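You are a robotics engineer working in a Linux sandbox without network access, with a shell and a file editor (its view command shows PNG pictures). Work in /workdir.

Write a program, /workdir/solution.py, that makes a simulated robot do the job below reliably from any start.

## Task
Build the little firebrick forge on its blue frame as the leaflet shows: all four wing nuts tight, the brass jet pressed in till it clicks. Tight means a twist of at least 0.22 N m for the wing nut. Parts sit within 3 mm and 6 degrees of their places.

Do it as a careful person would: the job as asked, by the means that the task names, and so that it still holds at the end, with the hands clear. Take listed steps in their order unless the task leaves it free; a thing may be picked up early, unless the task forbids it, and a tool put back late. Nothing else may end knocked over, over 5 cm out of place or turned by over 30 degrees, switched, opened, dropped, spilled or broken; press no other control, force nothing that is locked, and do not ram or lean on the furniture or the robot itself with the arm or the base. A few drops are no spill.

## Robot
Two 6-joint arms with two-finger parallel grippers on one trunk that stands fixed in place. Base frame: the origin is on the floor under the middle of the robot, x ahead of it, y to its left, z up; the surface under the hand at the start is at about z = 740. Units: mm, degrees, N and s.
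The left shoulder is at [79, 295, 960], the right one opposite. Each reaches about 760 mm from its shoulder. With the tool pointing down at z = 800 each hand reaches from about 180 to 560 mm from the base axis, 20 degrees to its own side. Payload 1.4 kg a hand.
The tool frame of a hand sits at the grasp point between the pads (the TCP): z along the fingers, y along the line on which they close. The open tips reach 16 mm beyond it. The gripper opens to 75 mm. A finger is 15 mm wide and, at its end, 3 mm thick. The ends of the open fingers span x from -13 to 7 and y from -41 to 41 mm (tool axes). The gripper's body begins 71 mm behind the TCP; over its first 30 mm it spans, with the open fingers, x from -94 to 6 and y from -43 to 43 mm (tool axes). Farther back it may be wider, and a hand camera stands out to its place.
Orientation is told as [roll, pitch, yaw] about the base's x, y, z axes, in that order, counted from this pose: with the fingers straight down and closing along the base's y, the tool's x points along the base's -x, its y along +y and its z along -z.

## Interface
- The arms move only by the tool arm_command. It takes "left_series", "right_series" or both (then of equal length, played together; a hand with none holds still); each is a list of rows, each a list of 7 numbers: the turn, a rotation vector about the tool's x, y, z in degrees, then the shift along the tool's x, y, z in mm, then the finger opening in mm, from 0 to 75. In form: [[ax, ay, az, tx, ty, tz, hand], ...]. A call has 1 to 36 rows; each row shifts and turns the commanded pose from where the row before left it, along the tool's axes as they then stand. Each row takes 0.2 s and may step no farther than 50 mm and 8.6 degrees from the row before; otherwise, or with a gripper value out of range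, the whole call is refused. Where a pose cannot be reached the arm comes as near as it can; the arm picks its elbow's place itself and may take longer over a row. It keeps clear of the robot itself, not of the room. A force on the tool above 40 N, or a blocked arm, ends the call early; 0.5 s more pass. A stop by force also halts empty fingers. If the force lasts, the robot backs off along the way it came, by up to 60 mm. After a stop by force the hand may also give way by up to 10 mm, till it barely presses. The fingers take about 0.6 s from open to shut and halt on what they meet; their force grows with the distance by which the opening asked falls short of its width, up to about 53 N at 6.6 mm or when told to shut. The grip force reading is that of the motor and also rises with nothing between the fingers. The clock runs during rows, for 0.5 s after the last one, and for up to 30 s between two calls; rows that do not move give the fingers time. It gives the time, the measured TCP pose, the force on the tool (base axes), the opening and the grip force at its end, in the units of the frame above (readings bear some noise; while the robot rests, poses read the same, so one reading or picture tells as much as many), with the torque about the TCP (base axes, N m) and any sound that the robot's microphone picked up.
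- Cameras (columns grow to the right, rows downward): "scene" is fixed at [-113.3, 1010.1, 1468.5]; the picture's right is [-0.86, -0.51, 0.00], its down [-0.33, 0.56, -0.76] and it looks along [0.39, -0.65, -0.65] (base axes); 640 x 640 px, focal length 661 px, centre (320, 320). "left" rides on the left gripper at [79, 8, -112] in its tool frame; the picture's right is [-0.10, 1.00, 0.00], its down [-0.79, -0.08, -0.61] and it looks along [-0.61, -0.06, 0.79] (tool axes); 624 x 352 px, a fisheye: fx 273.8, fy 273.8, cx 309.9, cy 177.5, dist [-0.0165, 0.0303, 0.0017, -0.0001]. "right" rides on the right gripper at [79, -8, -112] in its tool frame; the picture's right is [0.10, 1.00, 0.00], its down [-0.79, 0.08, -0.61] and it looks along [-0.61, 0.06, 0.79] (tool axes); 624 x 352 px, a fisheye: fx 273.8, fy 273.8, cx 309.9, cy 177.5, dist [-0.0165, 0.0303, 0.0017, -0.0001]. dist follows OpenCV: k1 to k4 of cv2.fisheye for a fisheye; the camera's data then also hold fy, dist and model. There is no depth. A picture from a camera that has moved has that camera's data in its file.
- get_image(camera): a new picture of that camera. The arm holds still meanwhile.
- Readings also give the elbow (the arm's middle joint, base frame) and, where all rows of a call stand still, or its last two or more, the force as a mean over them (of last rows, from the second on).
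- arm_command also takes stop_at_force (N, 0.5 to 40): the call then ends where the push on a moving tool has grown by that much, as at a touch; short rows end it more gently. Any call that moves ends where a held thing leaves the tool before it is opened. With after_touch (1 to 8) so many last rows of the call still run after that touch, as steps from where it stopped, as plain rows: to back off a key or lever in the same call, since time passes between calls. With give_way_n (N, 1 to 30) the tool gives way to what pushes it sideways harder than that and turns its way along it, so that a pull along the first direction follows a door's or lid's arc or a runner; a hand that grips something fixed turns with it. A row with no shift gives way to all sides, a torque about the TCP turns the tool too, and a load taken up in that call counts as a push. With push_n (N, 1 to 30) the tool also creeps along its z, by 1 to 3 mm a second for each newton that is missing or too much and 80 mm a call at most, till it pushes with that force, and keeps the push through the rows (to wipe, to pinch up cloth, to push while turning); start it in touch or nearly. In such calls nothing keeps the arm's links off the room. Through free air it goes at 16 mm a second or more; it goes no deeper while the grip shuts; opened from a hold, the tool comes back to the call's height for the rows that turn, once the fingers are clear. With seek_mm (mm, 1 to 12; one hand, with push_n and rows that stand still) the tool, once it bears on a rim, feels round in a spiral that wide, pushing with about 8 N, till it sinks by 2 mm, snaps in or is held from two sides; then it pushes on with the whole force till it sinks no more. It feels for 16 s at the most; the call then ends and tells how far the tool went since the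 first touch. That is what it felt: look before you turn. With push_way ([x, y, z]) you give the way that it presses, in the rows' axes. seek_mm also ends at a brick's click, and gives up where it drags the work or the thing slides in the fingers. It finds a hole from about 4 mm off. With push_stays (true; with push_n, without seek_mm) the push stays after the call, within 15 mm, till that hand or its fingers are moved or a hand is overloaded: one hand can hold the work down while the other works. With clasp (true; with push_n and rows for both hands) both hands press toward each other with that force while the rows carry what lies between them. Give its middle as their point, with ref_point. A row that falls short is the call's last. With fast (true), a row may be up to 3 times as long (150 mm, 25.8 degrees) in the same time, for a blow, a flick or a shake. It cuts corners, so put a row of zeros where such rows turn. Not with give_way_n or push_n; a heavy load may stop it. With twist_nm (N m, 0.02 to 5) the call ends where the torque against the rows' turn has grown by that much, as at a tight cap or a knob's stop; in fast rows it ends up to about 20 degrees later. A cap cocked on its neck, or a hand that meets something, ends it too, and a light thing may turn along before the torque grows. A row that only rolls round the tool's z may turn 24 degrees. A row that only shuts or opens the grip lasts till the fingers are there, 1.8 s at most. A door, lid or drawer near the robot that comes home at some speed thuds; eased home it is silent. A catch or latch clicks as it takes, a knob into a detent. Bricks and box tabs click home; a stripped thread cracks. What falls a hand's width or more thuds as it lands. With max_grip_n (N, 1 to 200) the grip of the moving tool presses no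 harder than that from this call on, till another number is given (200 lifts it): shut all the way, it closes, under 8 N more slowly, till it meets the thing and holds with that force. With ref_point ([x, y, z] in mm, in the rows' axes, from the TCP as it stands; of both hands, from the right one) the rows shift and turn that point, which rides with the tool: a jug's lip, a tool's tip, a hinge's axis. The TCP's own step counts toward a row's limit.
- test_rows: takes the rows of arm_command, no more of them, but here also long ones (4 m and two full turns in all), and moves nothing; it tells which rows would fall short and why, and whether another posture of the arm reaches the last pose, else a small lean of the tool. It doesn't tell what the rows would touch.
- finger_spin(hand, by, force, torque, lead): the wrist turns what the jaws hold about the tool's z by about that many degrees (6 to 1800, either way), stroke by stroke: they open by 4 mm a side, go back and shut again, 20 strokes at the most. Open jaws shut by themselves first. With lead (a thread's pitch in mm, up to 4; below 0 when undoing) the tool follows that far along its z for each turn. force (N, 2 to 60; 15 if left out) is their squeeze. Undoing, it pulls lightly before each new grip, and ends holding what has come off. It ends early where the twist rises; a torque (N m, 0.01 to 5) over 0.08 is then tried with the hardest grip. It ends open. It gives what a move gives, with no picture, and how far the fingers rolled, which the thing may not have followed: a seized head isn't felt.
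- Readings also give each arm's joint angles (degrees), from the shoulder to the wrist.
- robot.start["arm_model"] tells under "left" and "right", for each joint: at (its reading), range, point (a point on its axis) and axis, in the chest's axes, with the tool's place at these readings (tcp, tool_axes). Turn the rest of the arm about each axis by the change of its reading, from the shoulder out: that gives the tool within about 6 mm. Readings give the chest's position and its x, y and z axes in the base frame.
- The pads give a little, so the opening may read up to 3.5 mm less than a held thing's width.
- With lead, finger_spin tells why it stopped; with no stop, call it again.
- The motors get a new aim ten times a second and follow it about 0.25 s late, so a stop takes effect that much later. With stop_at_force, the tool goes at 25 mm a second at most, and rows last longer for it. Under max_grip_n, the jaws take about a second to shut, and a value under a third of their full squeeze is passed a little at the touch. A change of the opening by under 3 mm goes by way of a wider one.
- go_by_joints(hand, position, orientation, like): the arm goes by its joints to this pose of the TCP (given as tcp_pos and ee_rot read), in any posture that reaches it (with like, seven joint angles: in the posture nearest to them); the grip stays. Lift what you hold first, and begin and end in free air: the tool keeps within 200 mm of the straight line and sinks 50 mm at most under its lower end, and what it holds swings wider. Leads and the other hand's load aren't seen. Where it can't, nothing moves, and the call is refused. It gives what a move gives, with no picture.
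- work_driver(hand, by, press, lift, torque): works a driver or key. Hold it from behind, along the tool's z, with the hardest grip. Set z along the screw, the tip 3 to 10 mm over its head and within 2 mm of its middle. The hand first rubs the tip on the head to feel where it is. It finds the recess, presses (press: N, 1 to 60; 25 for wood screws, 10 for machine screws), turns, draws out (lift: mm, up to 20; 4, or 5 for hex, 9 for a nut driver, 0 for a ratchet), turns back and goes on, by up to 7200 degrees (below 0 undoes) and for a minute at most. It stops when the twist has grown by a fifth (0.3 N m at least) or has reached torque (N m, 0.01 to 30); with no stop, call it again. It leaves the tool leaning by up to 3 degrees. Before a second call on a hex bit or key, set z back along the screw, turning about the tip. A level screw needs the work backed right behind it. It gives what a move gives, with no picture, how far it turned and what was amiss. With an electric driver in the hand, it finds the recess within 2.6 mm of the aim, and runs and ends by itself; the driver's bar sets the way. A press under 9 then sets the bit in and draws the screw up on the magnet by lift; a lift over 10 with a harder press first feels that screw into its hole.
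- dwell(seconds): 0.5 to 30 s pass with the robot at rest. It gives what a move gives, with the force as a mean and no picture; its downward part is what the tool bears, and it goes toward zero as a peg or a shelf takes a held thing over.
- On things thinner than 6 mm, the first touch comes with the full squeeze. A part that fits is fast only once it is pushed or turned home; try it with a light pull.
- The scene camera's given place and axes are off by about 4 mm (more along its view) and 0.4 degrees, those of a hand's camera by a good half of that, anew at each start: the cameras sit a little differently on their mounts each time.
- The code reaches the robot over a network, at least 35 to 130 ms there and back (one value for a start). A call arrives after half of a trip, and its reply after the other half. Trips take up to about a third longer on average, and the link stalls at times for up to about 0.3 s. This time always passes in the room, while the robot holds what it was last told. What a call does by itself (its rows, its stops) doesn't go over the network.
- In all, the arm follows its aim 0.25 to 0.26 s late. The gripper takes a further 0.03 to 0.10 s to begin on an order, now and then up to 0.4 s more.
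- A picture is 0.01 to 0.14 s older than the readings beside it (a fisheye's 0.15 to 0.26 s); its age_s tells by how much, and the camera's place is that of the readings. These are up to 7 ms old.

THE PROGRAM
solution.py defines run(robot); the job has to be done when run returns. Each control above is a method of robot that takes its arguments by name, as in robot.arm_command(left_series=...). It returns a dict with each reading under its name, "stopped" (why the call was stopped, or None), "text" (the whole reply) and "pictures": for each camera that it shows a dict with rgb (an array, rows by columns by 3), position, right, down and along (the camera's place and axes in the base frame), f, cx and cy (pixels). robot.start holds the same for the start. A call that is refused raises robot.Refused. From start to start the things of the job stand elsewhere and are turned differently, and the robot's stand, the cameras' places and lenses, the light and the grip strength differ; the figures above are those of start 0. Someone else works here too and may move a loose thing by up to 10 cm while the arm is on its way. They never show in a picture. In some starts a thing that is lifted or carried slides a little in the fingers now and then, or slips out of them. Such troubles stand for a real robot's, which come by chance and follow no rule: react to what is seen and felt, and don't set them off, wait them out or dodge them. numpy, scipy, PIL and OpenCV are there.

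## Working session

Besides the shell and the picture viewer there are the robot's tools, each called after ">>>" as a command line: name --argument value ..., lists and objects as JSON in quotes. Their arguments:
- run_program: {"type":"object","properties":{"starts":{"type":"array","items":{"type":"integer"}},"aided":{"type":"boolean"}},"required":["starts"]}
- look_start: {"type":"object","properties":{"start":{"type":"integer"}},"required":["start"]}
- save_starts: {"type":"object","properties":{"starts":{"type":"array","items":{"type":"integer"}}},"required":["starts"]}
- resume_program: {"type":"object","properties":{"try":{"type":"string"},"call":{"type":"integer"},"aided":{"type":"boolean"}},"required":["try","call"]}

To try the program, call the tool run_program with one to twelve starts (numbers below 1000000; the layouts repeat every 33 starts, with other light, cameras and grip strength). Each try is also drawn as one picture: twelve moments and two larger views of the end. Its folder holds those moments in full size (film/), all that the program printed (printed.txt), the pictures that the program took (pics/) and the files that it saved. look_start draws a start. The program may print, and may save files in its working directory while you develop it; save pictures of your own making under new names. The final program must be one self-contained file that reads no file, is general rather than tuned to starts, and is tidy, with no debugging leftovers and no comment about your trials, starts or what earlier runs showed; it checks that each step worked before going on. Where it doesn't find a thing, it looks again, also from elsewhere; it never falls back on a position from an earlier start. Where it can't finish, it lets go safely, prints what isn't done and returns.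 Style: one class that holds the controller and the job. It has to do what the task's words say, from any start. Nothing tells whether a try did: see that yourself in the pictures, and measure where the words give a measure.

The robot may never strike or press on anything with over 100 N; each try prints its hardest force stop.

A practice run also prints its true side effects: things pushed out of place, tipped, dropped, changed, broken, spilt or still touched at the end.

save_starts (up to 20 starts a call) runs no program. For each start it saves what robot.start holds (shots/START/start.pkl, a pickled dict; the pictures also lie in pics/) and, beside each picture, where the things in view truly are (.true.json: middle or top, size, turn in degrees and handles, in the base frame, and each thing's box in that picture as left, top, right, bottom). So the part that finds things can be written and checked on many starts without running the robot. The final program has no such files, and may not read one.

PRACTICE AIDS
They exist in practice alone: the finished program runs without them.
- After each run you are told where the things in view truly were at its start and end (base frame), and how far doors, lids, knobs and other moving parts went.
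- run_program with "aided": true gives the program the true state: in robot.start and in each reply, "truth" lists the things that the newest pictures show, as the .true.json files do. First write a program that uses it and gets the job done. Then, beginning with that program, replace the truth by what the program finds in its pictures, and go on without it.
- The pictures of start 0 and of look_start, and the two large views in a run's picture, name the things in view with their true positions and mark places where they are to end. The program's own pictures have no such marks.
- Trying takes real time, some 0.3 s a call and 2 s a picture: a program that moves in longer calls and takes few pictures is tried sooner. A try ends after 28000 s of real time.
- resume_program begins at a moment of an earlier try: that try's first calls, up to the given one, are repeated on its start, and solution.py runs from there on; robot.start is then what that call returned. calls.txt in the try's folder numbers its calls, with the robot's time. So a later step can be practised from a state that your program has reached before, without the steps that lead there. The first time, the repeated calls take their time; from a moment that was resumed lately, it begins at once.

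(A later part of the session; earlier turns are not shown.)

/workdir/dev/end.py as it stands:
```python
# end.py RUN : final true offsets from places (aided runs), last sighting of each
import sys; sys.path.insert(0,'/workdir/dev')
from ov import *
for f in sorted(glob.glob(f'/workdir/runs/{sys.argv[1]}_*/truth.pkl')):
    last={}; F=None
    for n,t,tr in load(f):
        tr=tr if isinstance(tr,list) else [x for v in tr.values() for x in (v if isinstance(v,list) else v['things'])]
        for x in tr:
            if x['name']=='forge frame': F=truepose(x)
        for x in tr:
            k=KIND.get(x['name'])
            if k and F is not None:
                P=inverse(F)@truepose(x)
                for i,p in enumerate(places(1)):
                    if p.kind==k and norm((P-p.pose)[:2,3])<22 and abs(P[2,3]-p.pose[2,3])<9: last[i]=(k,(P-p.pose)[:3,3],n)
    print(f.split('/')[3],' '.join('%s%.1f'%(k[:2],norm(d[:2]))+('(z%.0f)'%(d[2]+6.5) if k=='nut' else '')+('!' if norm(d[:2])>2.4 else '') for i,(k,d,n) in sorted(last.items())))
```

>>> run_program --starts '[223,225,227,230,226,238,224,232,234,209,212,218]' --aided true

```text
start 223: the program ran to its end; ended at 2068 s after 1150 calls; force stops 0; side effects: none; picture: runs/052_start223/film.png
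truly, at the start (base frame, mm): forge frame middle [485.0, 70.0, 822.0], turned -90.0 degrees; flat firebrick middle [350.0, 245.0, 756.0], turned 2.0 degrees; flat firebrick middle [537.0, 213.0, 756.0], turned -4.0 degrees; flat firebrick middle [360.0, 395.0, 756.0], turned 11.0 degrees; flat firebrick middle [579.0, 342.0, 756.0], turned -15.0 degrees; flat firebrick middle [572.0, 529.0, 756.0], turned -33.0 degrees; bored firebrick middle [386.0, 549.0, 756.0], turned -18.0 degrees; long firebrick middle [708.0, 37.0, 768.0], turned 21.0 degrees; clamp bar middle [271.0, 100.0, 745.0], turned 92.0 degrees; long firebrick middle [711.0, -209.0, 768.0], turned 18.0 degrees; clamp bar middle [342.0, 39.0, 745.0], turned -105.0 degrees; short firebrick middle [361.0, -390.0, 768.0], turned -98.0 degrees; burner nozzle middle [472.0, -351.0, 763.0], turned 147.0 degrees; burner pipe middle [416.0, -198.0, 796.0], turned -69.0 degrees; air bell middle [573.0, -164.0, 765.0], turned 74.0 degrees; wing nut middle [273.0, -106.0, 749.0], turned -23.0 degrees
truly, at the end (base frame, mm): forge frame middle [390.0, 40.0, 822.0], turned -89.0 degrees; flat firebrick middle [336.0, 39.0, 776.0], turned -89.0 degrees; flat firebrick middle [391.0, 41.0, 776.0], turned -89.0 degrees; flat firebrick middle [446.0, 41.0, 776.0], turned -89.0 degrees; flat firebrick middle [447.0, 41.0, 865.0], turned -89.0 degrees; flat firebrick middle [336.0, 40.0, 865.0], turned -90.0 degrees; bored firebrick middle [391.0, 39.0, 865.0], turned -90.0 degrees; long firebrick middle [389.0, 96.0, 820.0], turned 91.0 degrees; clamp bar middle [335.0, 39.0, 886.0], turned 90.0 degrees; long firebrick middle [390.0, -17.0, 820.0], turned 91.0 degrees; clamp bar middle [446.0, 42.0, 886.0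], turned -89.0 degrees; burner nozzle middle [391.0, 39.0, 880.0], turned -163.0 degrees; burner pipe middle [391.0, 40.0, 925.0], turned -40.0 degrees; air bell middle [391.0, 40.0, 975.0], turned 101.0 degrees; wing nut middle [334.0, 121.0, 899.0], turned -35.0 degrees; wing nut middle [336.0, -42.0, 899.0], turned -137.0 degrees
All parts are in.

start 225: the program ran to its end; ended at 2164 s after 1179 calls; force stops 0; side effects: none; picture: runs/052_start225/film.png
truly, at the start (base frame, mm): forge frame middle [476.0, 149.0, 822.0], turned -91.0 degrees; flat firebrick middle [417.0, 293.0, 756.0], turned -1.0 degrees; flat firebrick middle [626.0, -23.0, 756.0], turned 78.0 degrees; flat firebrick middle [318.0, 371.0, 756.0], turned 0.0 degrees; flat firebrick middle [511.0, 391.0, 756.0], turned 0.0 degrees; flat firebrick middle [283.0, 590.0, 756.0], turned 137.0 degrees; bored firebrick middle [484.0, 540.0, 756.0], turned -46.0 degrees; long firebrick middle [470.0, -50.0, 768.0], turned -87.0 degrees; clamp bar middle [233.0, 96.0, 745.0], turned -77.0 degrees; long firebrick middle [450.0, -112.0, 768.0], turned -89.0 degrees; clamp bar middle [325.0, 119.0, 745.0], turned -95.0 degrees; short firebrick middle [524.0, -199.0, 768.0], turned -134.0 degrees; burner nozzle middle [553.0, -298.0, 763.0], turned 77.0 degrees; burner pipe middle [291.0, -177.0, 796.0], turned -95.0 degrees; air bell middle [633.0, -158.0, 765.0], turned -18.0 degrees; wing nut middle [297.0, -23.0, 749.0], turned -78.0 degrees
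truly, at the end (base frame, mm): forge frame middle [403.0, 18.0, 822.0], turned -89.0 degrees; flat firebrick middle [458.0, 19.0, 776.0], turned -90.0 degrees; flat firebrick middle [347.0, 16.0, 865.0], turned 90.0 degrees; flat firebrick middle [347.0, 17.0, 776.0], turned -90.0 degrees; flat firebrick middle [403.0, 18.0, 776.0], turned -90.0 degrees; flat firebrick middle [460.0, 18.0, 865.0], turned 90.0 degrees; bored firebrick middle [402.0, 17.0, 865.0], turned -90.0 degrees; long firebrick middle [404.0, -39.0, 820.0], turned -89.0 degrees; clamp bar middle [457.0, 19.0, 886.0], turned -89.0 degrees; long firebrick middle [403.0, 74.0, 820.0], turned -89.0 degrees; clamp bar middle [348.0, 17.0, 886.0], turned -89.0 degrees; burner nozzle middle [401.0, 17.0, 880.0], turned 126.0 degrees; burner pipe middle [401.0, 17.0, 925.0], turned -87.0 degrees; air bell middle [401.0, 17.0, 975.0], turned 6.0 degrees; wing nut middle [459.0, -63.0, 899.0], turned -62.0 degrees; wing nut middle [347.0, 99.0, 899.0], turned -33.0 degrees
part 11, bar: the bar is not in the hand
part 11, bar: the bar is not in the hand
All parts are in.

start 227: the program ran to its end; ended at 2572 s after 1409 calls; force stops 0; side effects: none; picture: runs/052_start227/film.png
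truly, at the start (base frame, mm): forge frame middle [494.0, -15.0, 822.0], turned -84.0 degrees; flat firebrick middle [339.0, 148.0, 756.0], turned 8.0 degrees; flat firebrick middle [516.0, 152.0, 756.0], turned 4.0 degrees; flat firebrick middle [346.0, 253.0, 756.0], turned 167.0 degrees; flat firebrick middle [541.0, 282.0, 756.0], turned 8.0 degrees; flat firebrick middle [310.0, 382.0, 756.0], turned -176.0 degrees; bored firebrick middle [493.0, 443.0, 756.0], turned -5.0 degrees; long firebrick middle [636.0, -189.0, 768.0], turned -94.0 degrees; clamp bar middle [273.0, -15.0, 745.0], turned -93.0 degrees; long firebrick middle [490.0, -280.0, 768.0], turned -98.0 degrees; clamp bar middle [348.0, -13.0, 745.0], turned -100.0 degrees; short firebrick middle [731.0, -274.0, 768.0], turned -147.0 degrees; burner nozzle middle [486.0, -437.0, 763.0], turned -135.0 degrees; burner pipe middle [340.0, -368.0, 796.0], turned -84.0 degrees; air bell middle [399.0, -205.0, 765.0], turned -175.0 degrees; wing nut middle [501.0, -182.0, 749.0], turned 8.0 degrees
truly, at the end (base frame, mm): forge frame middle [383.0, -15.0, 822.0], turned -89.0 degrees; flat firebrick middle [439.0, -13.0, 865.0], turned -89.0 degrees; flat firebrick middle [328.0, -16.0, 776.0], turned -90.0 degrees; flat firebrick middle [439.0, -13.0, 776.0], turned 91.0 degrees; flat firebrick middle [383.0, -14.0, 776.0], turned -90.0 degrees; flat firebrick middle [327.0, -16.0, 865.0], turned 89.0 degrees; bored firebrick middle [383.0, -14.0, 865.0], turned -90.0 degrees; long firebrick middle [382.0, 42.0, 820.0], turned -89.0 degrees; clamp bar middle [328.0, -16.0, 886.0], turned -90.0 degrees; long firebrick middle [385.0, -70.0, 820.0], turned -89.0 degrees; clamp bar middle [439.0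, -14.0, 886.0], turned -89.0 degrees; burner nozzle middle [382.0, -15.0, 880.0], turned -91.0 degrees; burner pipe middle [382.0, -15.0, 925.0], turned -33.0 degrees; air bell middle [382.0, -15.0, 975.0], turned 31.0 degrees; wing nut middle [437.0, 68.0, 899.0], turned -38.0 degrees; wing nut middle [440.0, -95.0, 899.0], turned 85.0 degrees
setting the frame up: the frame did not get to its place
part 4, long: the long brick has to be set again
part 4, long: the long is not in the hand
part 13, nut: the nut does not get tight
part 18, bell: the bell is not in the hand
All parts are in.

start 230: the program ran to its end; ended at 1981 s after 1034 calls; force stops 0; side effects: none; picture: runs/052_start230/film.png
truly, at the start (base frame, mm): forge frame middle [479.0, 63.0, 822.0], turned -92.0 degrees; flat firebrick middle [355.0, 233.0, 756.0], turned 2.0 degrees; flat firebrick middle [666.0, 22.0, 756.0], turned 36.0 degrees; flat firebrick middle [465.0, 324.0, 756.0], turned 6.0 degrees; flat firebrick middle [521.0, 473.0, 756.0], turned -145.0 degrees; flat firebrick middle [335.0, 477.0, 756.0], turned 15.0 degrees; bored firebrick middle [528.0, 239.0, 756.0], turned -3.0 degrees; long firebrick middle [569.0, -142.0, 768.0], turned -145.0 degrees; clamp bar middle [294.0, 63.0, 745.0], turned -91.0 degrees; long firebrick middle [477.0, -414.0, 768.0], turned 89.0 degrees; clamp bar middle [348.0, 70.0, 745.0], turned -89.0 degrees; short firebrick middle [499.0, -260.0, 768.0], turned -176.0 degrees; burner nozzle middle [630.0, -372.0, 763.0], turned 2.0 degrees; burner pipe middle [363.0, -275.0, 796.0], turned -92.0 degrees; air bell middle [315.0, -372.0, 765.0], turned -119.0 degrees; wing nut middle [388.0, -185.0, 749.0],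 turned -149.0 degrees
truly, at the end (base frame, mm): forge frame middle [401.0, 40.0, 822.0], turned -89.0 degrees; flat firebrick middle [346.0, 38.0, 776.0], turned -89.0 degrees; flat firebrick middle [346.0, 38.0, 865.0], turned 90.0 degrees; flat firebrick middle [457.0, 41.0, 776.0], turned -89.0 degrees; flat firebrick middle [457.0, 41.0, 865.0], turned 90.0 degrees; flat firebrick middle [401.0, 41.0, 776.0], turned -89.0 degrees; bored firebrick middle [401.0, 40.0, 865.0], turned -90.0 degrees; long firebrick middle [400.0, 96.0, 820.0], turned -89.0 degrees; clamp bar middle [457.0, 42.0, 886.0], turned -89.0 degrees; long firebrick middle [402.0, -17.0, 820.0], turned 91.0 degrees; clamp bar middle [346.0, 40.0, 886.0], turned -89.0 degrees; burner nozzle middle [401.0, 40.0, 880.0], turned 51.0 degrees; burner pipe middle [401.0, 40.0, 925.0], turned -43.0 degrees; air bell middle [401.0, 39.0, 975.0], turned -30.0 degrees; wing nut middle [345.0, 121.0, 900.0], turned -106.0 degrees; wing nut middle [455.0, 122.0, 899.0], turned 145.0 degrees
All parts are in.

start 226: the program ran to its end; ended at 1999 s after 1114 calls; force stops 0; side effects: none; picture: runs/052_start226/film.png
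truly, at the start (base frame, mm): forge frame middle [374.0, -13.0, 822.0], turned -91.0 degrees; flat firebrick middle [257.0, 154.0, 756.0], turned -2.0 degrees; flat firebrick middle [435.0, 129.0, 756.0], turned -2.0 degrees; flat firebrick middle [235.0, 277.0, 756.0], turned -10.0 degrees; flat firebrick middle [464.0, 263.0, 756.0], turned -3.0 degrees; flat firebrick middle [244.0, 390.0, 756.0], turned -173.0 degrees; bored firebrick middle [420.0, 414.0, 756.0], turned -27.0 degrees; long firebrick middle [567.0, -138.0, 768.0], turned -51.0 degrees; clamp bar middle [254.0, -209.0, 745.0], turned 0.0 degrees; long firebrick middle [587.0, -341.0, 768.0], turned -15.0 degrees; clamp bar middle [205.0, -5.0, 745.0], turned -95.0 degrees; short firebrick middle [403.0, -262.0, 768.0], turned 98.0 degrees; burner nozzle middle [429.0, -440.0, 763.0], turned 167.0 degrees; burner pipe middle [300.0, -367.0, 796.0], turned -90.0 degrees; air bell middle [541.0, -483.0, 765.0], turned 177.0 degrees; wing nut middle [265.0, -145.0, 749.0], turned 85.0 degrees
truly, at the end (base frame, mm): forge frame middle [392.0, 2.0, 822.0], turned -91.0 degrees; flat firebrick middle [449.0, 2.0, 865.0], turned -91.0 degrees; flat firebrick middle [391.0, 3.0, 776.0], turned -91.0 degrees; flat firebrick middle [337.0, 5.0, 865.0], turned -92.0 degrees; flat firebrick middle [446.0, 1.0, 776.0], turned -91.0 degrees; flat firebrick middle [336.0, 4.0, 776.0], turned 89.0 degrees; bored firebrick middle [392.0, 2.0, 865.0], turned -92.0 degrees; long firebrick middle [391.0, -53.0, 820.0], turned -91.0 degrees; clamp bar middle [337.0, 4.0, 886.0], turned 89.0 degrees; long firebrick middle [394.0, 59.0, 820.0], turned -91.0 degrees; clamp bar middle [447.0, 2.0, 886.0],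 turned -91.0 degrees; burner nozzle middle [392.0, 2.0, 880.0], turned -129.0 degrees; burner pipe middle [392.0, 2.0, 925.0], turned -21.0 degrees; air bell middle [392.0, 2.0, 975.0], turned -111.0 degrees; wing nut middle [448.0, 83.0, 899.0], turned 54.0 degrees; wing nut middle [335.0, -78.0, 900.0], turned 134.0 degrees
setting the frame up: the nut is not in the hand
All parts are in.

start 238: the program ran to its end; ended at 2068 s after 1164 calls; force stops 0; side effects: none; picture: runs/052_start238/film.png
truly, at the start (base frame, mm): forge frame middle [450.0, 94.0, 822.0], turned -97.0 degrees; flat firebrick middle [277.0, 258.0, 756.0], turned -5.0 degrees; flat firebrick middle [499.0, 248.0, 756.0], turned 1.0 degrees; flat firebrick middle [302.0, 353.0, 756.0], turned 0.0 degrees; flat firebrick middle [480.0, 372.0, 756.0], turned 9.0 degrees; flat firebrick middle [295.0, 518.0, 756.0], turned 51.0 degrees; bored firebrick middle [515.0, 529.0, 756.0], turned 116.0 degrees; long firebrick middle [642.0, -341.0, 768.0], turned 11.0 degrees; clamp bar middle [237.0, 73.0, 745.0], turned -97.0 degrees; long firebrick middle [475.0, -250.0, 768.0], turned -70.0 degrees; clamp bar middle [305.0, 38.0, 745.0], turned -94.0 degrees; short firebrick middle [419.0, -370.0, 768.0], turned -166.0 degrees; burner nozzle middle [622.0, 12.0, 763.0], turned -171.0 degrees; burner pipe middle [333.0, -255.0, 796.0], turned -91.0 degrees; air bell middle [409.0, -133.0, 765.0], turned -55.0 degrees; wing nut middle [496.0, -97.0, 749.0], turned 112.0 degrees
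truly, at the end (base frame, mm): forge frame middle [390.0, 26.0, 822.0], turned -89.0 degrees; flat firebrick middle [335.0, 24.0, 865.0], turned -90.0 degrees; flat firebrick middle [390.0, 27.0, 776.0], turned -90.0 degrees; flat firebrick middle [448.0, 28.0, 865.0], turned -88.0 degrees; flat firebrick middle [446.0, 28.0, 776.0], turned -89.0 degrees; flat firebrick middle [335.0, 25.0, 776.0], turned -90.0 degrees; bored firebrick middle [390.0, 27.0, 865.0], turned -90.0 degrees; long firebrick middle [388.0, 82.0, 820.0], turned 91.0 degrees; clamp bar middle [446.0, 29.0, 886.0], turned -89.0 degrees; long firebrick middle [392.0, -30.0, 820.0], turned -89.0 degrees; clamp bar middle [336.0, 26.0, 886.0], turned -88.0 degrees; burner nozzle middle [391.0, 28.0, 880.0], turned 174.0 degrees; burner pipe middle [391.0, 27.0, 925.0], turned -60.0 degrees; air bell middle [391.0, 28.0, 975.0], turned -74.0 degrees; wing nut middle [447.0, -54.0, 899.0], turned -96.0 degrees; wing nut middle [337.0, -57.0, 899.0], turned 177.0 degrees
setting the frame up: the frame did not get to its place
part 3, flat: the flat is not in the hand
part 8, bored: the bored is not in the hand
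part 16, nozzle: the nozzle is not in the hand
All parts are in.

start 224: the program ran to its end; ended at 2096 s after 1186 calls; force stops 0; side effects: none; picture: runs/052_start224/film.png
truly, at the start (base frame, mm): forge frame middle [425.0, 144.0, 822.0], turned -89.0 degrees; flat firebrick middle [293.0, 308.0, 756.0], turned -2.0 degrees; flat firebrick middle [584.0, 65.0, 756.0], turned 93.0 degrees; flat firebrick middle [287.0, 387.0, 756.0], turned 1.0 degrees; flat firebrick middle [547.0, 343.0, 756.0], turned -79.0 degrees; flat firebrick middle [299.0, 559.0, 756.0], turned 114.0 degrees; bored firebrick middle [454.0, 502.0, 756.0], turned 33.0 degrees; long firebrick middle [495.0, -61.0, 768.0], turned -91.0 degrees; clamp bar middle [229.0, 56.0, 745.0], turned -97.0 degrees; long firebrick middle [468.0, -135.0, 768.0], turned -93.0 degrees; clamp bar middle [292.0, 121.0, 745.0], turned -93.0 degrees; short firebrick middle [723.0, -89.0, 768.0], turned -169.0 degrees; burner nozzle middle [314.0, -32.0, 763.0], turned -82.0 degrees; burner pipe middle [401.0, -211.0, 796.0], turned -65.0 degrees; air bell middle [502.0, -245.0, 765.0], turned 78.0 degrees; wing nut middle [249.0, -192.0, 749.0], turned 108.0 degrees
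truly, at the end (base frame, mm): forge frame middle [402.0, 20.0, 822.0], turned -89.0 degrees; flat firebrick middle [458.0, 22.0, 776.0], turned -89.0 degrees; flat firebrick middle [346.0, 19.0, 865.0], turned 91.0 degrees; flat firebrick middle [347.0, 19.0, 776.0], turned -89.0 degrees; flat firebrick middle [459.0, 19.0, 865.0], turned -89.0 degrees; flat firebrick middle [402.0, 20.0, 776.0], turned -89.0 degrees; bored firebrick middle [402.0, 20.0, 865.0], turned -89.0 degrees; long firebrick middle [404.0, -36.0, 820.0], turned -89.0 degrees; clamp bar middle [348.0, 20.0, 886.0], turned -89.0 degrees; long firebrick middle [400.0, 76.0, 820.0], turned -88.0 degrees; clamp bar middle [457.0, 22.0, 886.0], turned -89.0 degrees; burner nozzle middle [401.0, 19.0, 880.0], turned -78.0 degrees; burner pipe middle [401.0, 20.0, 925.0], turned -37.0 degrees; air bell middle [401.0, 20.0, 975.0], turned 138.0 degrees; wing nut middle [459.0, -60.0, 900.0], turned 147.0 degrees; wing nut middle [456.0, 103.0, 899.0], turned 54.0 degrees
part 6, short: the short is not in the hand
part 6, short: the short is not in the hand
All parts are in.

start 232: the program ran to its end; ended at 2086 s after 1159 calls; force stops 0; side effects: none; picture: runs/052_start232/film.png
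truly, at the start (base frame, mm): forge frame middle [479.0, -22.0, 822.0], turned -94.0 degrees; flat firebrick middle [403.0, 137.0, 756.0], turned -8.0 degrees; flat firebrick middle [668.0, 4.0, 756.0], turned 91.0 degrees; flat firebrick middle [336.0, 240.0, 756.0], turned 19.0 degrees; flat firebrick middle [597.0, 160.0, 756.0], turned 10.0 degrees; flat firebrick middle [404.0, 400.0, 756.0], turned -131.0 degrees; bored firebrick middle [568.0, 315.0, 756.0], turned 108.0 degrees; long firebrick middle [559.0, -202.0, 768.0], turned -100.0 degrees; clamp bar middle [282.0, -65.0, 745.0], turned -102.0 degrees; long firebrick middle [547.0, -287.0, 768.0], turned -94.0 degrees; clamp bar middle [348.0, -30.0, 745.0], turned -89.0 degrees; short firebrick middle [753.0, -292.0, 768.0], turned -130.0 degrees; burner nozzle middle [317.0, -501.0, 763.0], turned 127.0 degrees; burner pipe middle [420.0, -361.0, 796.0], turned -89.0 degrees; air bell middle [504.0, -435.0, 765.0], turned 52.0 degrees; wing nut middle [331.0, -209.0, 749.0], turned 54.0 degrees
truly, at the end (base frame, mm): forge frame middle [423.0, -12.0, 822.0], turned -91.0 degrees; flat firebrick middle [478.0, -13.0, 776.0], turned -92.0 degrees; flat firebrick middle [423.0, -12.0, 776.0], turned 88.0 degrees; flat firebrick middle [368.0, -12.0, 776.0], turned -92.0 degrees; flat firebrick middle [479.0, -14.0, 865.0], turned -91.0 degrees; flat firebrick middle [367.0, -11.0, 865.0], turned 87.0 degrees; bored firebrick middle [422.0, -12.0, 865.0], turned 88.0 degrees; long firebrick middle [427.0, 43.0, 820.0], turned -93.0 degrees; clamp bar middle [478.0, -14.0, 886.0], turned -92.0 degrees; long firebrick middle [423.0, -69.0, 820.0], turned -91.0 degrees; clamp bar middle [368.0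, -12.0, 886.0], turned -92.0 degrees; burner nozzle middle [421.0, -13.0, 880.0], turned -166.0 degrees; burner pipe middle [422.0, -13.0, 925.0], turned -59.0 degrees; air bell middle [422.0, -13.0, 975.0], turned 102.0 degrees; wing nut middle [480.0, 68.0, 899.0], turned 13.0 degrees; wing nut middle [366.0, -93.0, 899.0], turned -6.0 degrees
All parts are in.

start 234: the program ran to its end; ended at 2395 s after 1267 calls; force stops 0; side effects: none; picture: runs/052_start234/film.png
truly, at the start (base frame, mm): forge frame middle [494.0, 139.0, 822.0], turned -95.0 degrees; flat firebrick middle [275.0, 308.0, 756.0], turned 3.0 degrees; flat firebrick middle [480.0, 288.0, 756.0], turned 1.0 degrees; flat firebrick middle [282.0, 388.0, 756.0], turned -2.0 degrees; flat firebrick middle [486.0, 381.0, 756.0], turned 4.0 degrees; flat firebrick middle [319.0, 561.0, 756.0], turned -31.0 degrees; bored firebrick middle [519.0, 543.0, 756.0], turned -71.0 degrees; long firebrick middle [331.0, -26.0, 768.0], turned 98.0 degrees; clamp bar middle [238.0, 150.0, 745.0], turned 73.0 degrees; long firebrick middle [653.0, -103.0, 768.0], turned 41.0 degrees; clamp bar middle [314.0, 119.0, 745.0], turned 96.0 degrees; short firebrick middle [496.0, -242.0, 768.0], turned 84.0 degrees; burner nozzle middle [507.0, -67.0, 763.0], turned -36.0 degrees; burner pipe middle [295.0, -176.0, 796.0], turned -76.0 degrees; air bell middle [425.0, -173.0, 765.0], turned 120.0 degrees; wing nut middle [481.0, -335.0, 749.0], turned -169.0 degrees
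truly, at the end (base frame, mm): forge frame middle [405.0, 3.0, 822.0], turned -90.0 degrees; flat firebrick middle [461.0, 4.0, 776.0], turned -90.0 degrees; flat firebrick middle [404.0, 3.0, 776.0], turned -91.0 degrees; flat firebrick middle [349.0, 2.0, 776.0], turned -91.0 degrees; flat firebrick middle [349.0, 3.0, 865.0], turned -90.0 degrees; flat firebrick middle [461.0, 4.0, 865.0], turned -89.0 degrees; bored firebrick middle [404.0, 2.0, 865.0], turned 91.0 degrees; long firebrick middle [405.0, -52.0, 820.0], turned 91.0 degrees; clamp bar middle [351.0, 4.0, 886.0], turned 90.0 degrees; long firebrick middle [405.0, 59.0, 820.0], turned 91.0 degrees; clamp bar middle [460.0, 2.0, 886.0], turned 90.0 degrees; burner nozzle middle [404.0, 3.0, 880.0], turned -3.0 degrees; burner pipe middle [404.0, 3.0, 925.0], turned -66.0 degrees; air bell middle [404.0, 3.0, 975.0], turned 150.0 degrees; wing nut middle [461.0, -78.0, 899.0], turned -161.0 degrees; wing nut middle [350.0, 84.0, 899.0], turned -4.0 degrees
setting the frame up: the frame did not get to its place
part 3, flat: the flat is not where it was
part 6, short: the short brick has to be set again
part 6, short: the short is not in the hand
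part 6, short: a short is not to be found
part 16, nozzle: the nozzle is not in the hand
All parts are in.

start 209: the program ran to its end; ended at 1928 s after 1136 calls; force stops 0; side effects: none; picture: runs/052_start209/film.png
truly, at the start (base frame, mm): forge frame middle [607.0, 24.0, 822.0], turned -170.0 degrees; flat firebrick middle [393.0, 190.0, 756.0], turned -5.0 degrees; flat firebrick middle [563.0, 182.0, 756.0], turned -2.0 degrees; flat firebrick middle [403.0, 291.0, 756.0], turned 13.0 degrees; flat firebrick middle [591.0, 281.0, 756.0], turned 8.0 degrees; flat firebrick middle [465.0, 416.0, 756.0], turned 9.0 degrees; bored firebrick middle [659.0, 438.0, 756.0], turned -108.0 degrees; long firebrick middle [566.0, -269.0, 768.0], turned 101.0 degrees; clamp bar middle [339.0, 17.0, 745.0], turned -85.0 degrees; long firebrick middle [740.0, -239.0, 768.0], turned 138.0 degrees; clamp bar middle [457.0, 19.0, 745.0], turned -94.0 degrees; short firebrick middle [700.0, -358.0, 768.0], turned -10.0 degrees; burner nozzle middle [616.0, -135.0, 763.0], turned -26.0 degrees; burner pipe middle [426.0, -313.0, 796.0], turned -96.0 degrees; air bell middle [388.0, -388.0, 765.0], turned -1.0 degrees; wing nut middle [437.0, -128.0, 749.0], turned 37.0 degrees
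truly, at the end (base frame, mm): forge frame middle [373.0, 12.0, 822.0], turned -178.0 degrees; flat firebrick middle [377.0, -43.0, 865.0], turned 2.0 degrees; flat firebrick middle [375.0, -42.0, 776.0], turned 3.0 degrees; flat firebrick middle [371.0, 68.0, 865.0], turned 3.0 degrees; flat firebrick middle [372.0, 68.0, 776.0], turned 3.0 degrees; flat firebrick middle [372.0, 13.0, 776.0], turned 3.0 degrees; bored firebrick middle [373.0, 13.0, 865.0], turned -177.0 degrees; long firebrick middle [316.0, 10.0, 820.0], turned -179.0 degrees; clamp bar middle [371.0, 67.0, 886.0], turned 1.0 degrees; long firebrick middle [429.0, 13.0, 820.0], turned -177.0 degrees; clamp bar middle [375.0, -44.0, 886.0], turned -178.0 degrees; short firebrick middle [374.0, -52.0, 820.0], turned 2.0 degrees; burner nozzle middle [372.0, 12.0, 880.0], turned -4.0 degrees; burner pipe middle [372.0, 12.0, 925.0], turned -52.0 degrees; air bell middle [372.0, 12.0, 975.0], turned 62.0 degrees; wing nut middle [290.0, 64.0, 899.0], turned 45.0 degrees
part 6, short: the short brick has to be set again
All parts are in.

start 212: the program ran to its end; ended at 2928 s after 1796 calls; force stops 0; side effects: none; picture: runs/052_start212/film.png
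truly, at the start (base frame, mm): forge frame middle [433.0, 135.0, 822.0], turned -89.0 degrees; flat firebrick middle [316.0, 295.0, 756.0], turned 5.0 degrees; flat firebrick middle [519.0, 289.0, 756.0], turned 11.0 degrees; flat firebrick middle [301.0, 388.0, 756.0], turned -1.0 degrees; flat firebrick middle [493.0, 392.0, 756.0], turned -7.0 degrees; flat firebrick middle [251.0, 525.0, 756.0], turned -53.0 degrees; bored firebrick middle [509.0, 519.0, 756.0], turned 153.0 degrees; long firebrick middle [595.0, -74.0, 768.0], turned 32.0 degrees; clamp bar middle [239.0, 101.0, 745.0], turned 90.0 degrees; long firebrick middle [418.0, -88.0, 768.0], turned 46.0 degrees; clamp bar middle [308.0, 145.0, 745.0], turned -92.0 degrees; short firebrick middle [724.0, -140.0, 768.0], turned 54.0 degrees; burner nozzle middle [253.0, -307.0, 763.0], turned 54.0 degrees; burner pipe middle [352.0, -213.0, 796.0], turned -87.0 degrees; air bell middle [438.0, -378.0, 765.0], turned 63.0 degrees; wing nut middle [278.0, -49.0, 749.0], turned -32.0 degrees
truly, at the end (base frame, mm): forge frame middle [421.0, 21.0, 822.0], turned -88.0 degrees; flat firebrick middle [477.0, 23.0, 776.0], turned -89.0 degrees; flat firebrick middle [421.0, 21.0, 776.0], turned -89.0 degrees; flat firebrick middle [365.0, 19.0, 865.0], turned -89.0 degrees; flat firebrick middle [366.0, 18.0, 776.0], turned -89.0 degrees; flat firebrick middle [477.0, 22.0, 865.0], turned 91.0 degrees; bored firebrick middle [422.0, 24.0, 865.0], turned 91.0 degrees; long firebrick middle [423.0, -36.0, 820.0], turned 92.0 degrees; clamp bar middle [477.0, 22.0, 886.0], turned 92.0 degrees; long firebrick middle [419.0, 78.0, 820.0], turned 92.0 degrees; clamp bar middle [366.0, 19.0, 886.0], turned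 -89.0 degrees; burner nozzle middle [421.0, 23.0, 880.0], turned 30.0 degrees; burner pipe middle [421.0, 23.0, 925.0], turned -48.0 degrees; air bell middle [504.0, -145.0, 760.0], turned -19.0 degrees; wing nut middle [369.0, -63.0, 899.0], turned -77.0 degrees; wing nut middle [364.0, 100.0, 899.0], turned 127.0 degrees
part 6, short: the short brick has to be set again
part 12, nut: the nut is not in the hand
part 19, jet: the jet does not click
part 19, jet: the jet does not go into its place
part 19, jet: the jet does not go into its place
part 19, jet: the jet does not go into its place
part 19, jet: the jet does not go into its place
part 19, jet: the jet is not in the hand
part 19, jet: the jet does not go into its place
part 19, jet: the jet is not in the hand
Not done: part 19, jet, and all after it.

start 218: the program ran to its end; ended at 39 s after 58 calls; force stops 0; side effects: none; picture: runs/052_start218/film.png
truly, at the start (base frame, mm): forge frame middle [529.0, -30.0, 822.0], turned 146.0 degrees; flat firebrick middle [323.0, 157.0, 756.0], turned 3.0 degrees; flat firebrick middle [553.0, 160.0, 756.0], turned 3.0 degrees; flat firebrick middle [358.0, 253.0, 756.0], turned -8.0 degrees; flat firebrick middle [535.0, 239.0, 756.0], turned -3.0 degrees; flat firebrick middle [368.0, 376.0, 756.0], turned -7.0 degrees; bored firebrick middle [542.0, 394.0, 756.0], turned -92.0 degrees; long firebrick middle [488.0, -196.0, 768.0], turned -88.0 degrees; clamp bar middle [295.0, -89.0, 745.0], turned -77.0 degrees; long firebrick middle [517.0, -291.0, 768.0], turned -67.0 degrees; clamp bar middle [356.0, -100.0, 745.0], turned -90.0 degrees; short firebrick middle [409.0, -534.0, 768.0], turned -31.0 degrees; burner nozzle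 middle [654.0, -240.0, 763.0], turned 138.0 degrees; burner pipe middle [367.0, -313.0, 796.0], turned -97.0 degrees; air bell middle [562.0, -526.0, 765.0], turned -130.0 degrees; wing nut middle [513.0, -380.0, 749.0], turned 58.0 degrees
truly, at the end (base frame, mm): forge frame middle [529.0, -30.0, 822.0], turned 146.0 degrees; flat firebrick middle [323.0, 157.0, 756.0], turned 3.0 degrees; flat firebrick middle [553.0, 160.0, 756.0], turned 3.0 degrees; flat firebrick middle [358.0, 253.0, 756.0], turned -8.0 degrees; flat firebrick middle [535.0, 239.0, 756.0], turned -3.0 degrees; flat firebrick middle [368.0, 376.0, 756.0], turned -7.0 degrees; bored firebrick middle [542.0, 394.0, 756.0], turned -92.0 degrees; long firebrick middle [488.0, -196.0, 768.0], turned -88.0 degrees; clamp bar middle [295.0, -89.0, 745.0], turned -77.0 degrees; long firebrick middle [517.0, -291.0, 768.0], turned -67.0 degrees; clamp bar middle [356.0, -100.0, 745.0], turned -90.0 degrees; short firebrick middle [409.0, -534.0, 768.0], turned -31.0 degrees; burner nozzle middle [654.0, -240.0, 763.0], turned 138.0 degrees; burner pipe middle [367.0, -313.0, 796.0], turned -97.0 degrees; air bell middle [562.0, -526.0, 765.0], turned -130.0 degrees; wing nut middle [513.0, -380.0, 749.0], turned 58.0 degrees
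finding the parts: no free way
finding the parts: no free way
finding the parts: no free way
finding the parts: no free way
finding the parts: no free way
finding the parts: no free way
finding the parts: no free way
finding the parts: no free way
clearing the right hand: no free way
Not done: finding the parts, and all after it.
```

```bash
cd /workdir; cat runs/052_start218/log.txt | cut -c1-220 | head -60; cat runs/052_start218/calls.txt | head -40 | cut -c1-200
```

```text
[0 0] CHECKPOINT finding the parts 07:00:39 0
[0 0] SETBACK finding the parts no free way
[3 2]   see
[7 5]   see
[7 5] CHECKPOINT finding the parts 07:00:46 1
[7 5] SETBACK finding the parts no free way
[10 7]   see
[14 9]   see
[14 9] CHECKPOINT finding the parts 07:00:52 1
[14 9] SETBACK finding the parts no free way
[17 11]   see
[21 14]   see
[21 14] CHECKPOINT finding the parts 07:00:59 1
[21 14] SETBACK finding the parts no free way
[24 16]   see
[28 18]   see
[28 18] CHECKPOINT finding the parts 07:01:06 2
[28 18] SETBACK finding the parts no free way
[31 20]   see
[35 22]   see
[35 22] CHECKPOINT finding the parts 07:01:14 2
[35 22] SETBACK finding the parts no free way
[38 24]   see
[42 27]   see
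[42 27] CHECKPOINT finding the parts 07:01:21 2
[42 27] SETBACK finding the parts no free way
[45 29]   see
[49 31]   see
[49 31] CHECKPOINT finding the parts 07:01:28 3
[49 31] SETBACK finding the parts no free way
[52 33]   see
[56 36]   see
[56 36] CHECKPOINT end 07:01:36 3
1 1.0 s go_by_joints
2 1.8 s arm_command
3 1.8 s get_image
4 2.6 s go_by_joints
5 3.4 s arm_command
6 5.0 s arm_command
7 5.0 s get_image
8 6.0 s go_by_joints
9 6.8 s arm_command
10 6.8 s get_image
11 7.6 s go_by_joints
12 8.4 s arm_command
13 9.3 s arm_command
14 9.4 s get_image
15 10.4 s go_by_joints
16 11.2 s arm_command
17 11.2 s get_image
18 12.0 s go_by_joints
19 12.8 s arm_command
20 13.7 s arm_command
21 13.8 s get_image
22 14.8 s go_by_joints
23 15.6 s arm_command
24 15.6 s get_image
25 16.4 s go_by_joints
26 17.2 s arm_command
27 18.1 s arm_command
28 18.2 s get_image
29 19.2 s go_by_joints
30 20.0 s arm_command
31 20.0 s get_image
32 20.8 s go_by_joints
33 21.6 s arm_command
34 22.5 s arm_command
35 22.6 s get_image
36 23.6 s go_by_joints
37 24.4 s arm_command
38 24.4 s get_image
39 25.2 s go_by_joints
40 26.0 s arm_command
```

```bash
cd /workdir && python dev/end.py 052; grep -h "PULL" runs/052_start*/log.txt; for r in runs/052_start*; do echo $r $(grep GAVE $r/log.txt | awk '{printf "%s:%d%s ", $4,$5,substr($6,1,1)}'); done
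```

```text
052_start209 fl1.0 fl1.4 fl1.1 lo0.6 lo1.0 sh1.3 fl2.1 bo1.0 fl0.5 ba1.0 ba0.1 nu0.9(z0) nu0.9(z0) no1.0 pi1.0 be1.0
052_start212 fl1.0 fl0.0 fl1.2 lo0.6 lo0.6 sh0.6 fl1.1 bo3.2! fl0.5 ba1.4 ba0.1 nu0.2(z0) nu0.2(z0) nu1.3(z-1) no2.0 pi2.0 be10.8!
052_start218 
052_start223 fl1.0 fl1.4 fl1.5 lo1.2 lo0.4 sh0.5 fl1.5 bo1.4 fl1.8 ba1.4 ba0.0 nu0.4(z-1) nu1.0(z0) nu0.4(z0) no1.4 pi1.0 be1.0
052_start224 fl1.4 fl0.0 fl0.5 lo1.1 lo1.1 sh1.5 fl2.5! bo0.0 fl0.5 ba1.0 ba1.4 nu1.2(z0) nu0.4(z0) no1.4 pi1.0 be1.0
052_start225 fl0.0 fl0.0 fl0.5 lo0.6 lo1.1 sh1.2 fl1.8 bo1.4 fl1.1 ba1.0 ba0.0 nu0.4(z0) nu0.4(z-1) no2.2 pi2.2 be2.2
052_start226 fl1.0 fl1.4 fl1.1 lo1.4 lo1.2 sh0.5 fl1.8 bo0.0 fl2.1 ba1.0 ba1.0 nu0.4(z0) nu1.2(z0) no0.0 pi0.0 be0.0
052_start227 fl1.4 fl1.0 fl0.5 lo1.7 lo0.6 sh2.4! fl1.1 bo1.0 fl0.5 ba1.0 ba0.0 nu1.2(z-1) nu0.4(z0) no1.0 pi1.0 be1.0
052_start230 fl1.0 fl1.0 fl1.1 lo0.6 lo0.4 sh1.9 fl0.5 bo0.0 fl1.1 ba1.4 ba1.0 nu1.0(z0) nu1.0(z0) nu0.4(z0) no0.0 pi0.0 be1.0
052_start232 fl0.0 fl0.0 fl1.1 lo1.2 lo3.3! sh1.0 fl1.1 bo1.0 fl0.5 ba1.0 ba1.0 nu1.2(z0) nu0.6(z0) no2.2 pi1.4 be1.4
052_start234 fl1.4 fl1.0 fl1.1 lo1.4 lo0.4 sh1.1 fl1.1 bo1.4 fl0.5 ba1.0 ba1.4 nu1.4(z0) nu0.0(z0) nu1.0(z0) no1.0 pi1.0 be1.0
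052_start238 fl1.4 fl1.0 fl0.5 lo1.1 lo1.1 sh1.0 fl2.7! bo1.0 fl1.1 ba2.3 ba1.4 nu1.2(z-1) nu0.6(z0) nu0.6(z-1) nu1.2(z0) no2.2 pi1.4 be2.2
[1165 2062] PULL 1.87 0.68 0.79
[1171 2068] PULL 2.00 0.59 0.79
[1173 2069] PULL 2.07 0.91 0.82
[1119 2034] PULL 2.13 1.41 0.77
runs/052_start209 -1:-81F -1:74F -2:-80F -1:28F -2:0T -1:-1F -1:72F -2:16F -1:60F -2:4T
runs/052_start212 -1:-12F -1:-87F -2:49F -1:-24F -2:1T -1:-36F -1:80F -2:48F -1:45F -2:0T
runs/052_start218
runs/052_start223 -1:35F -1:-33F -2:-88F -1:-62F -2:2T -1:76F -1:52F -2:-66F -1:-47F -2:0T
runs/052_start224 -1:-67F -1:-89F -2:-84F -1:-36F -2:-29T -1:44T -2:8T -1:-75F -1:79F -2:-88F -1:56F -2:5T
runs/052_start225 -1:36F -1:-45F -2:-22F -1:-50F -2:1T -1:66F -1:69F -2:-43F -1:54F -2:3T
runs/052_start226 -1:81F -1:-77F -2:7F -1:-6F -2:1T -1:83F -1:-1F -2:-14F -1:80F -2:25T -1:3T
runs/052_start227 -1:69F -1:-46F -2:54F -1:50F -2:0T -1:66F -1:70F -2:-43F -1:-68F -2:0T
runs/052_start230 -1:88F -1:-32F -2:45F -1:-61F -2:0T -1:76F -1:38F -2:-56F -1:-42F -2:0T
runs/052_start232 -1:-65F -1:-89F -2:-89F -1:-49F -2:1T -1:66F -1:78F -2:-42F -1:-9F -2:14T
runs/052_start234 -1:73F -1:12F -2:-62F -1:26F -2:1T -1:-75F -1:-59F -2:-85F -1:-60F -2:20T -1:14T
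runs/052_start238 -1:-62F -1:-84F -2:7F -1:-60F -2:3T -1:-73F -1:40F -2:-36F -1:-46F -2:8T
```

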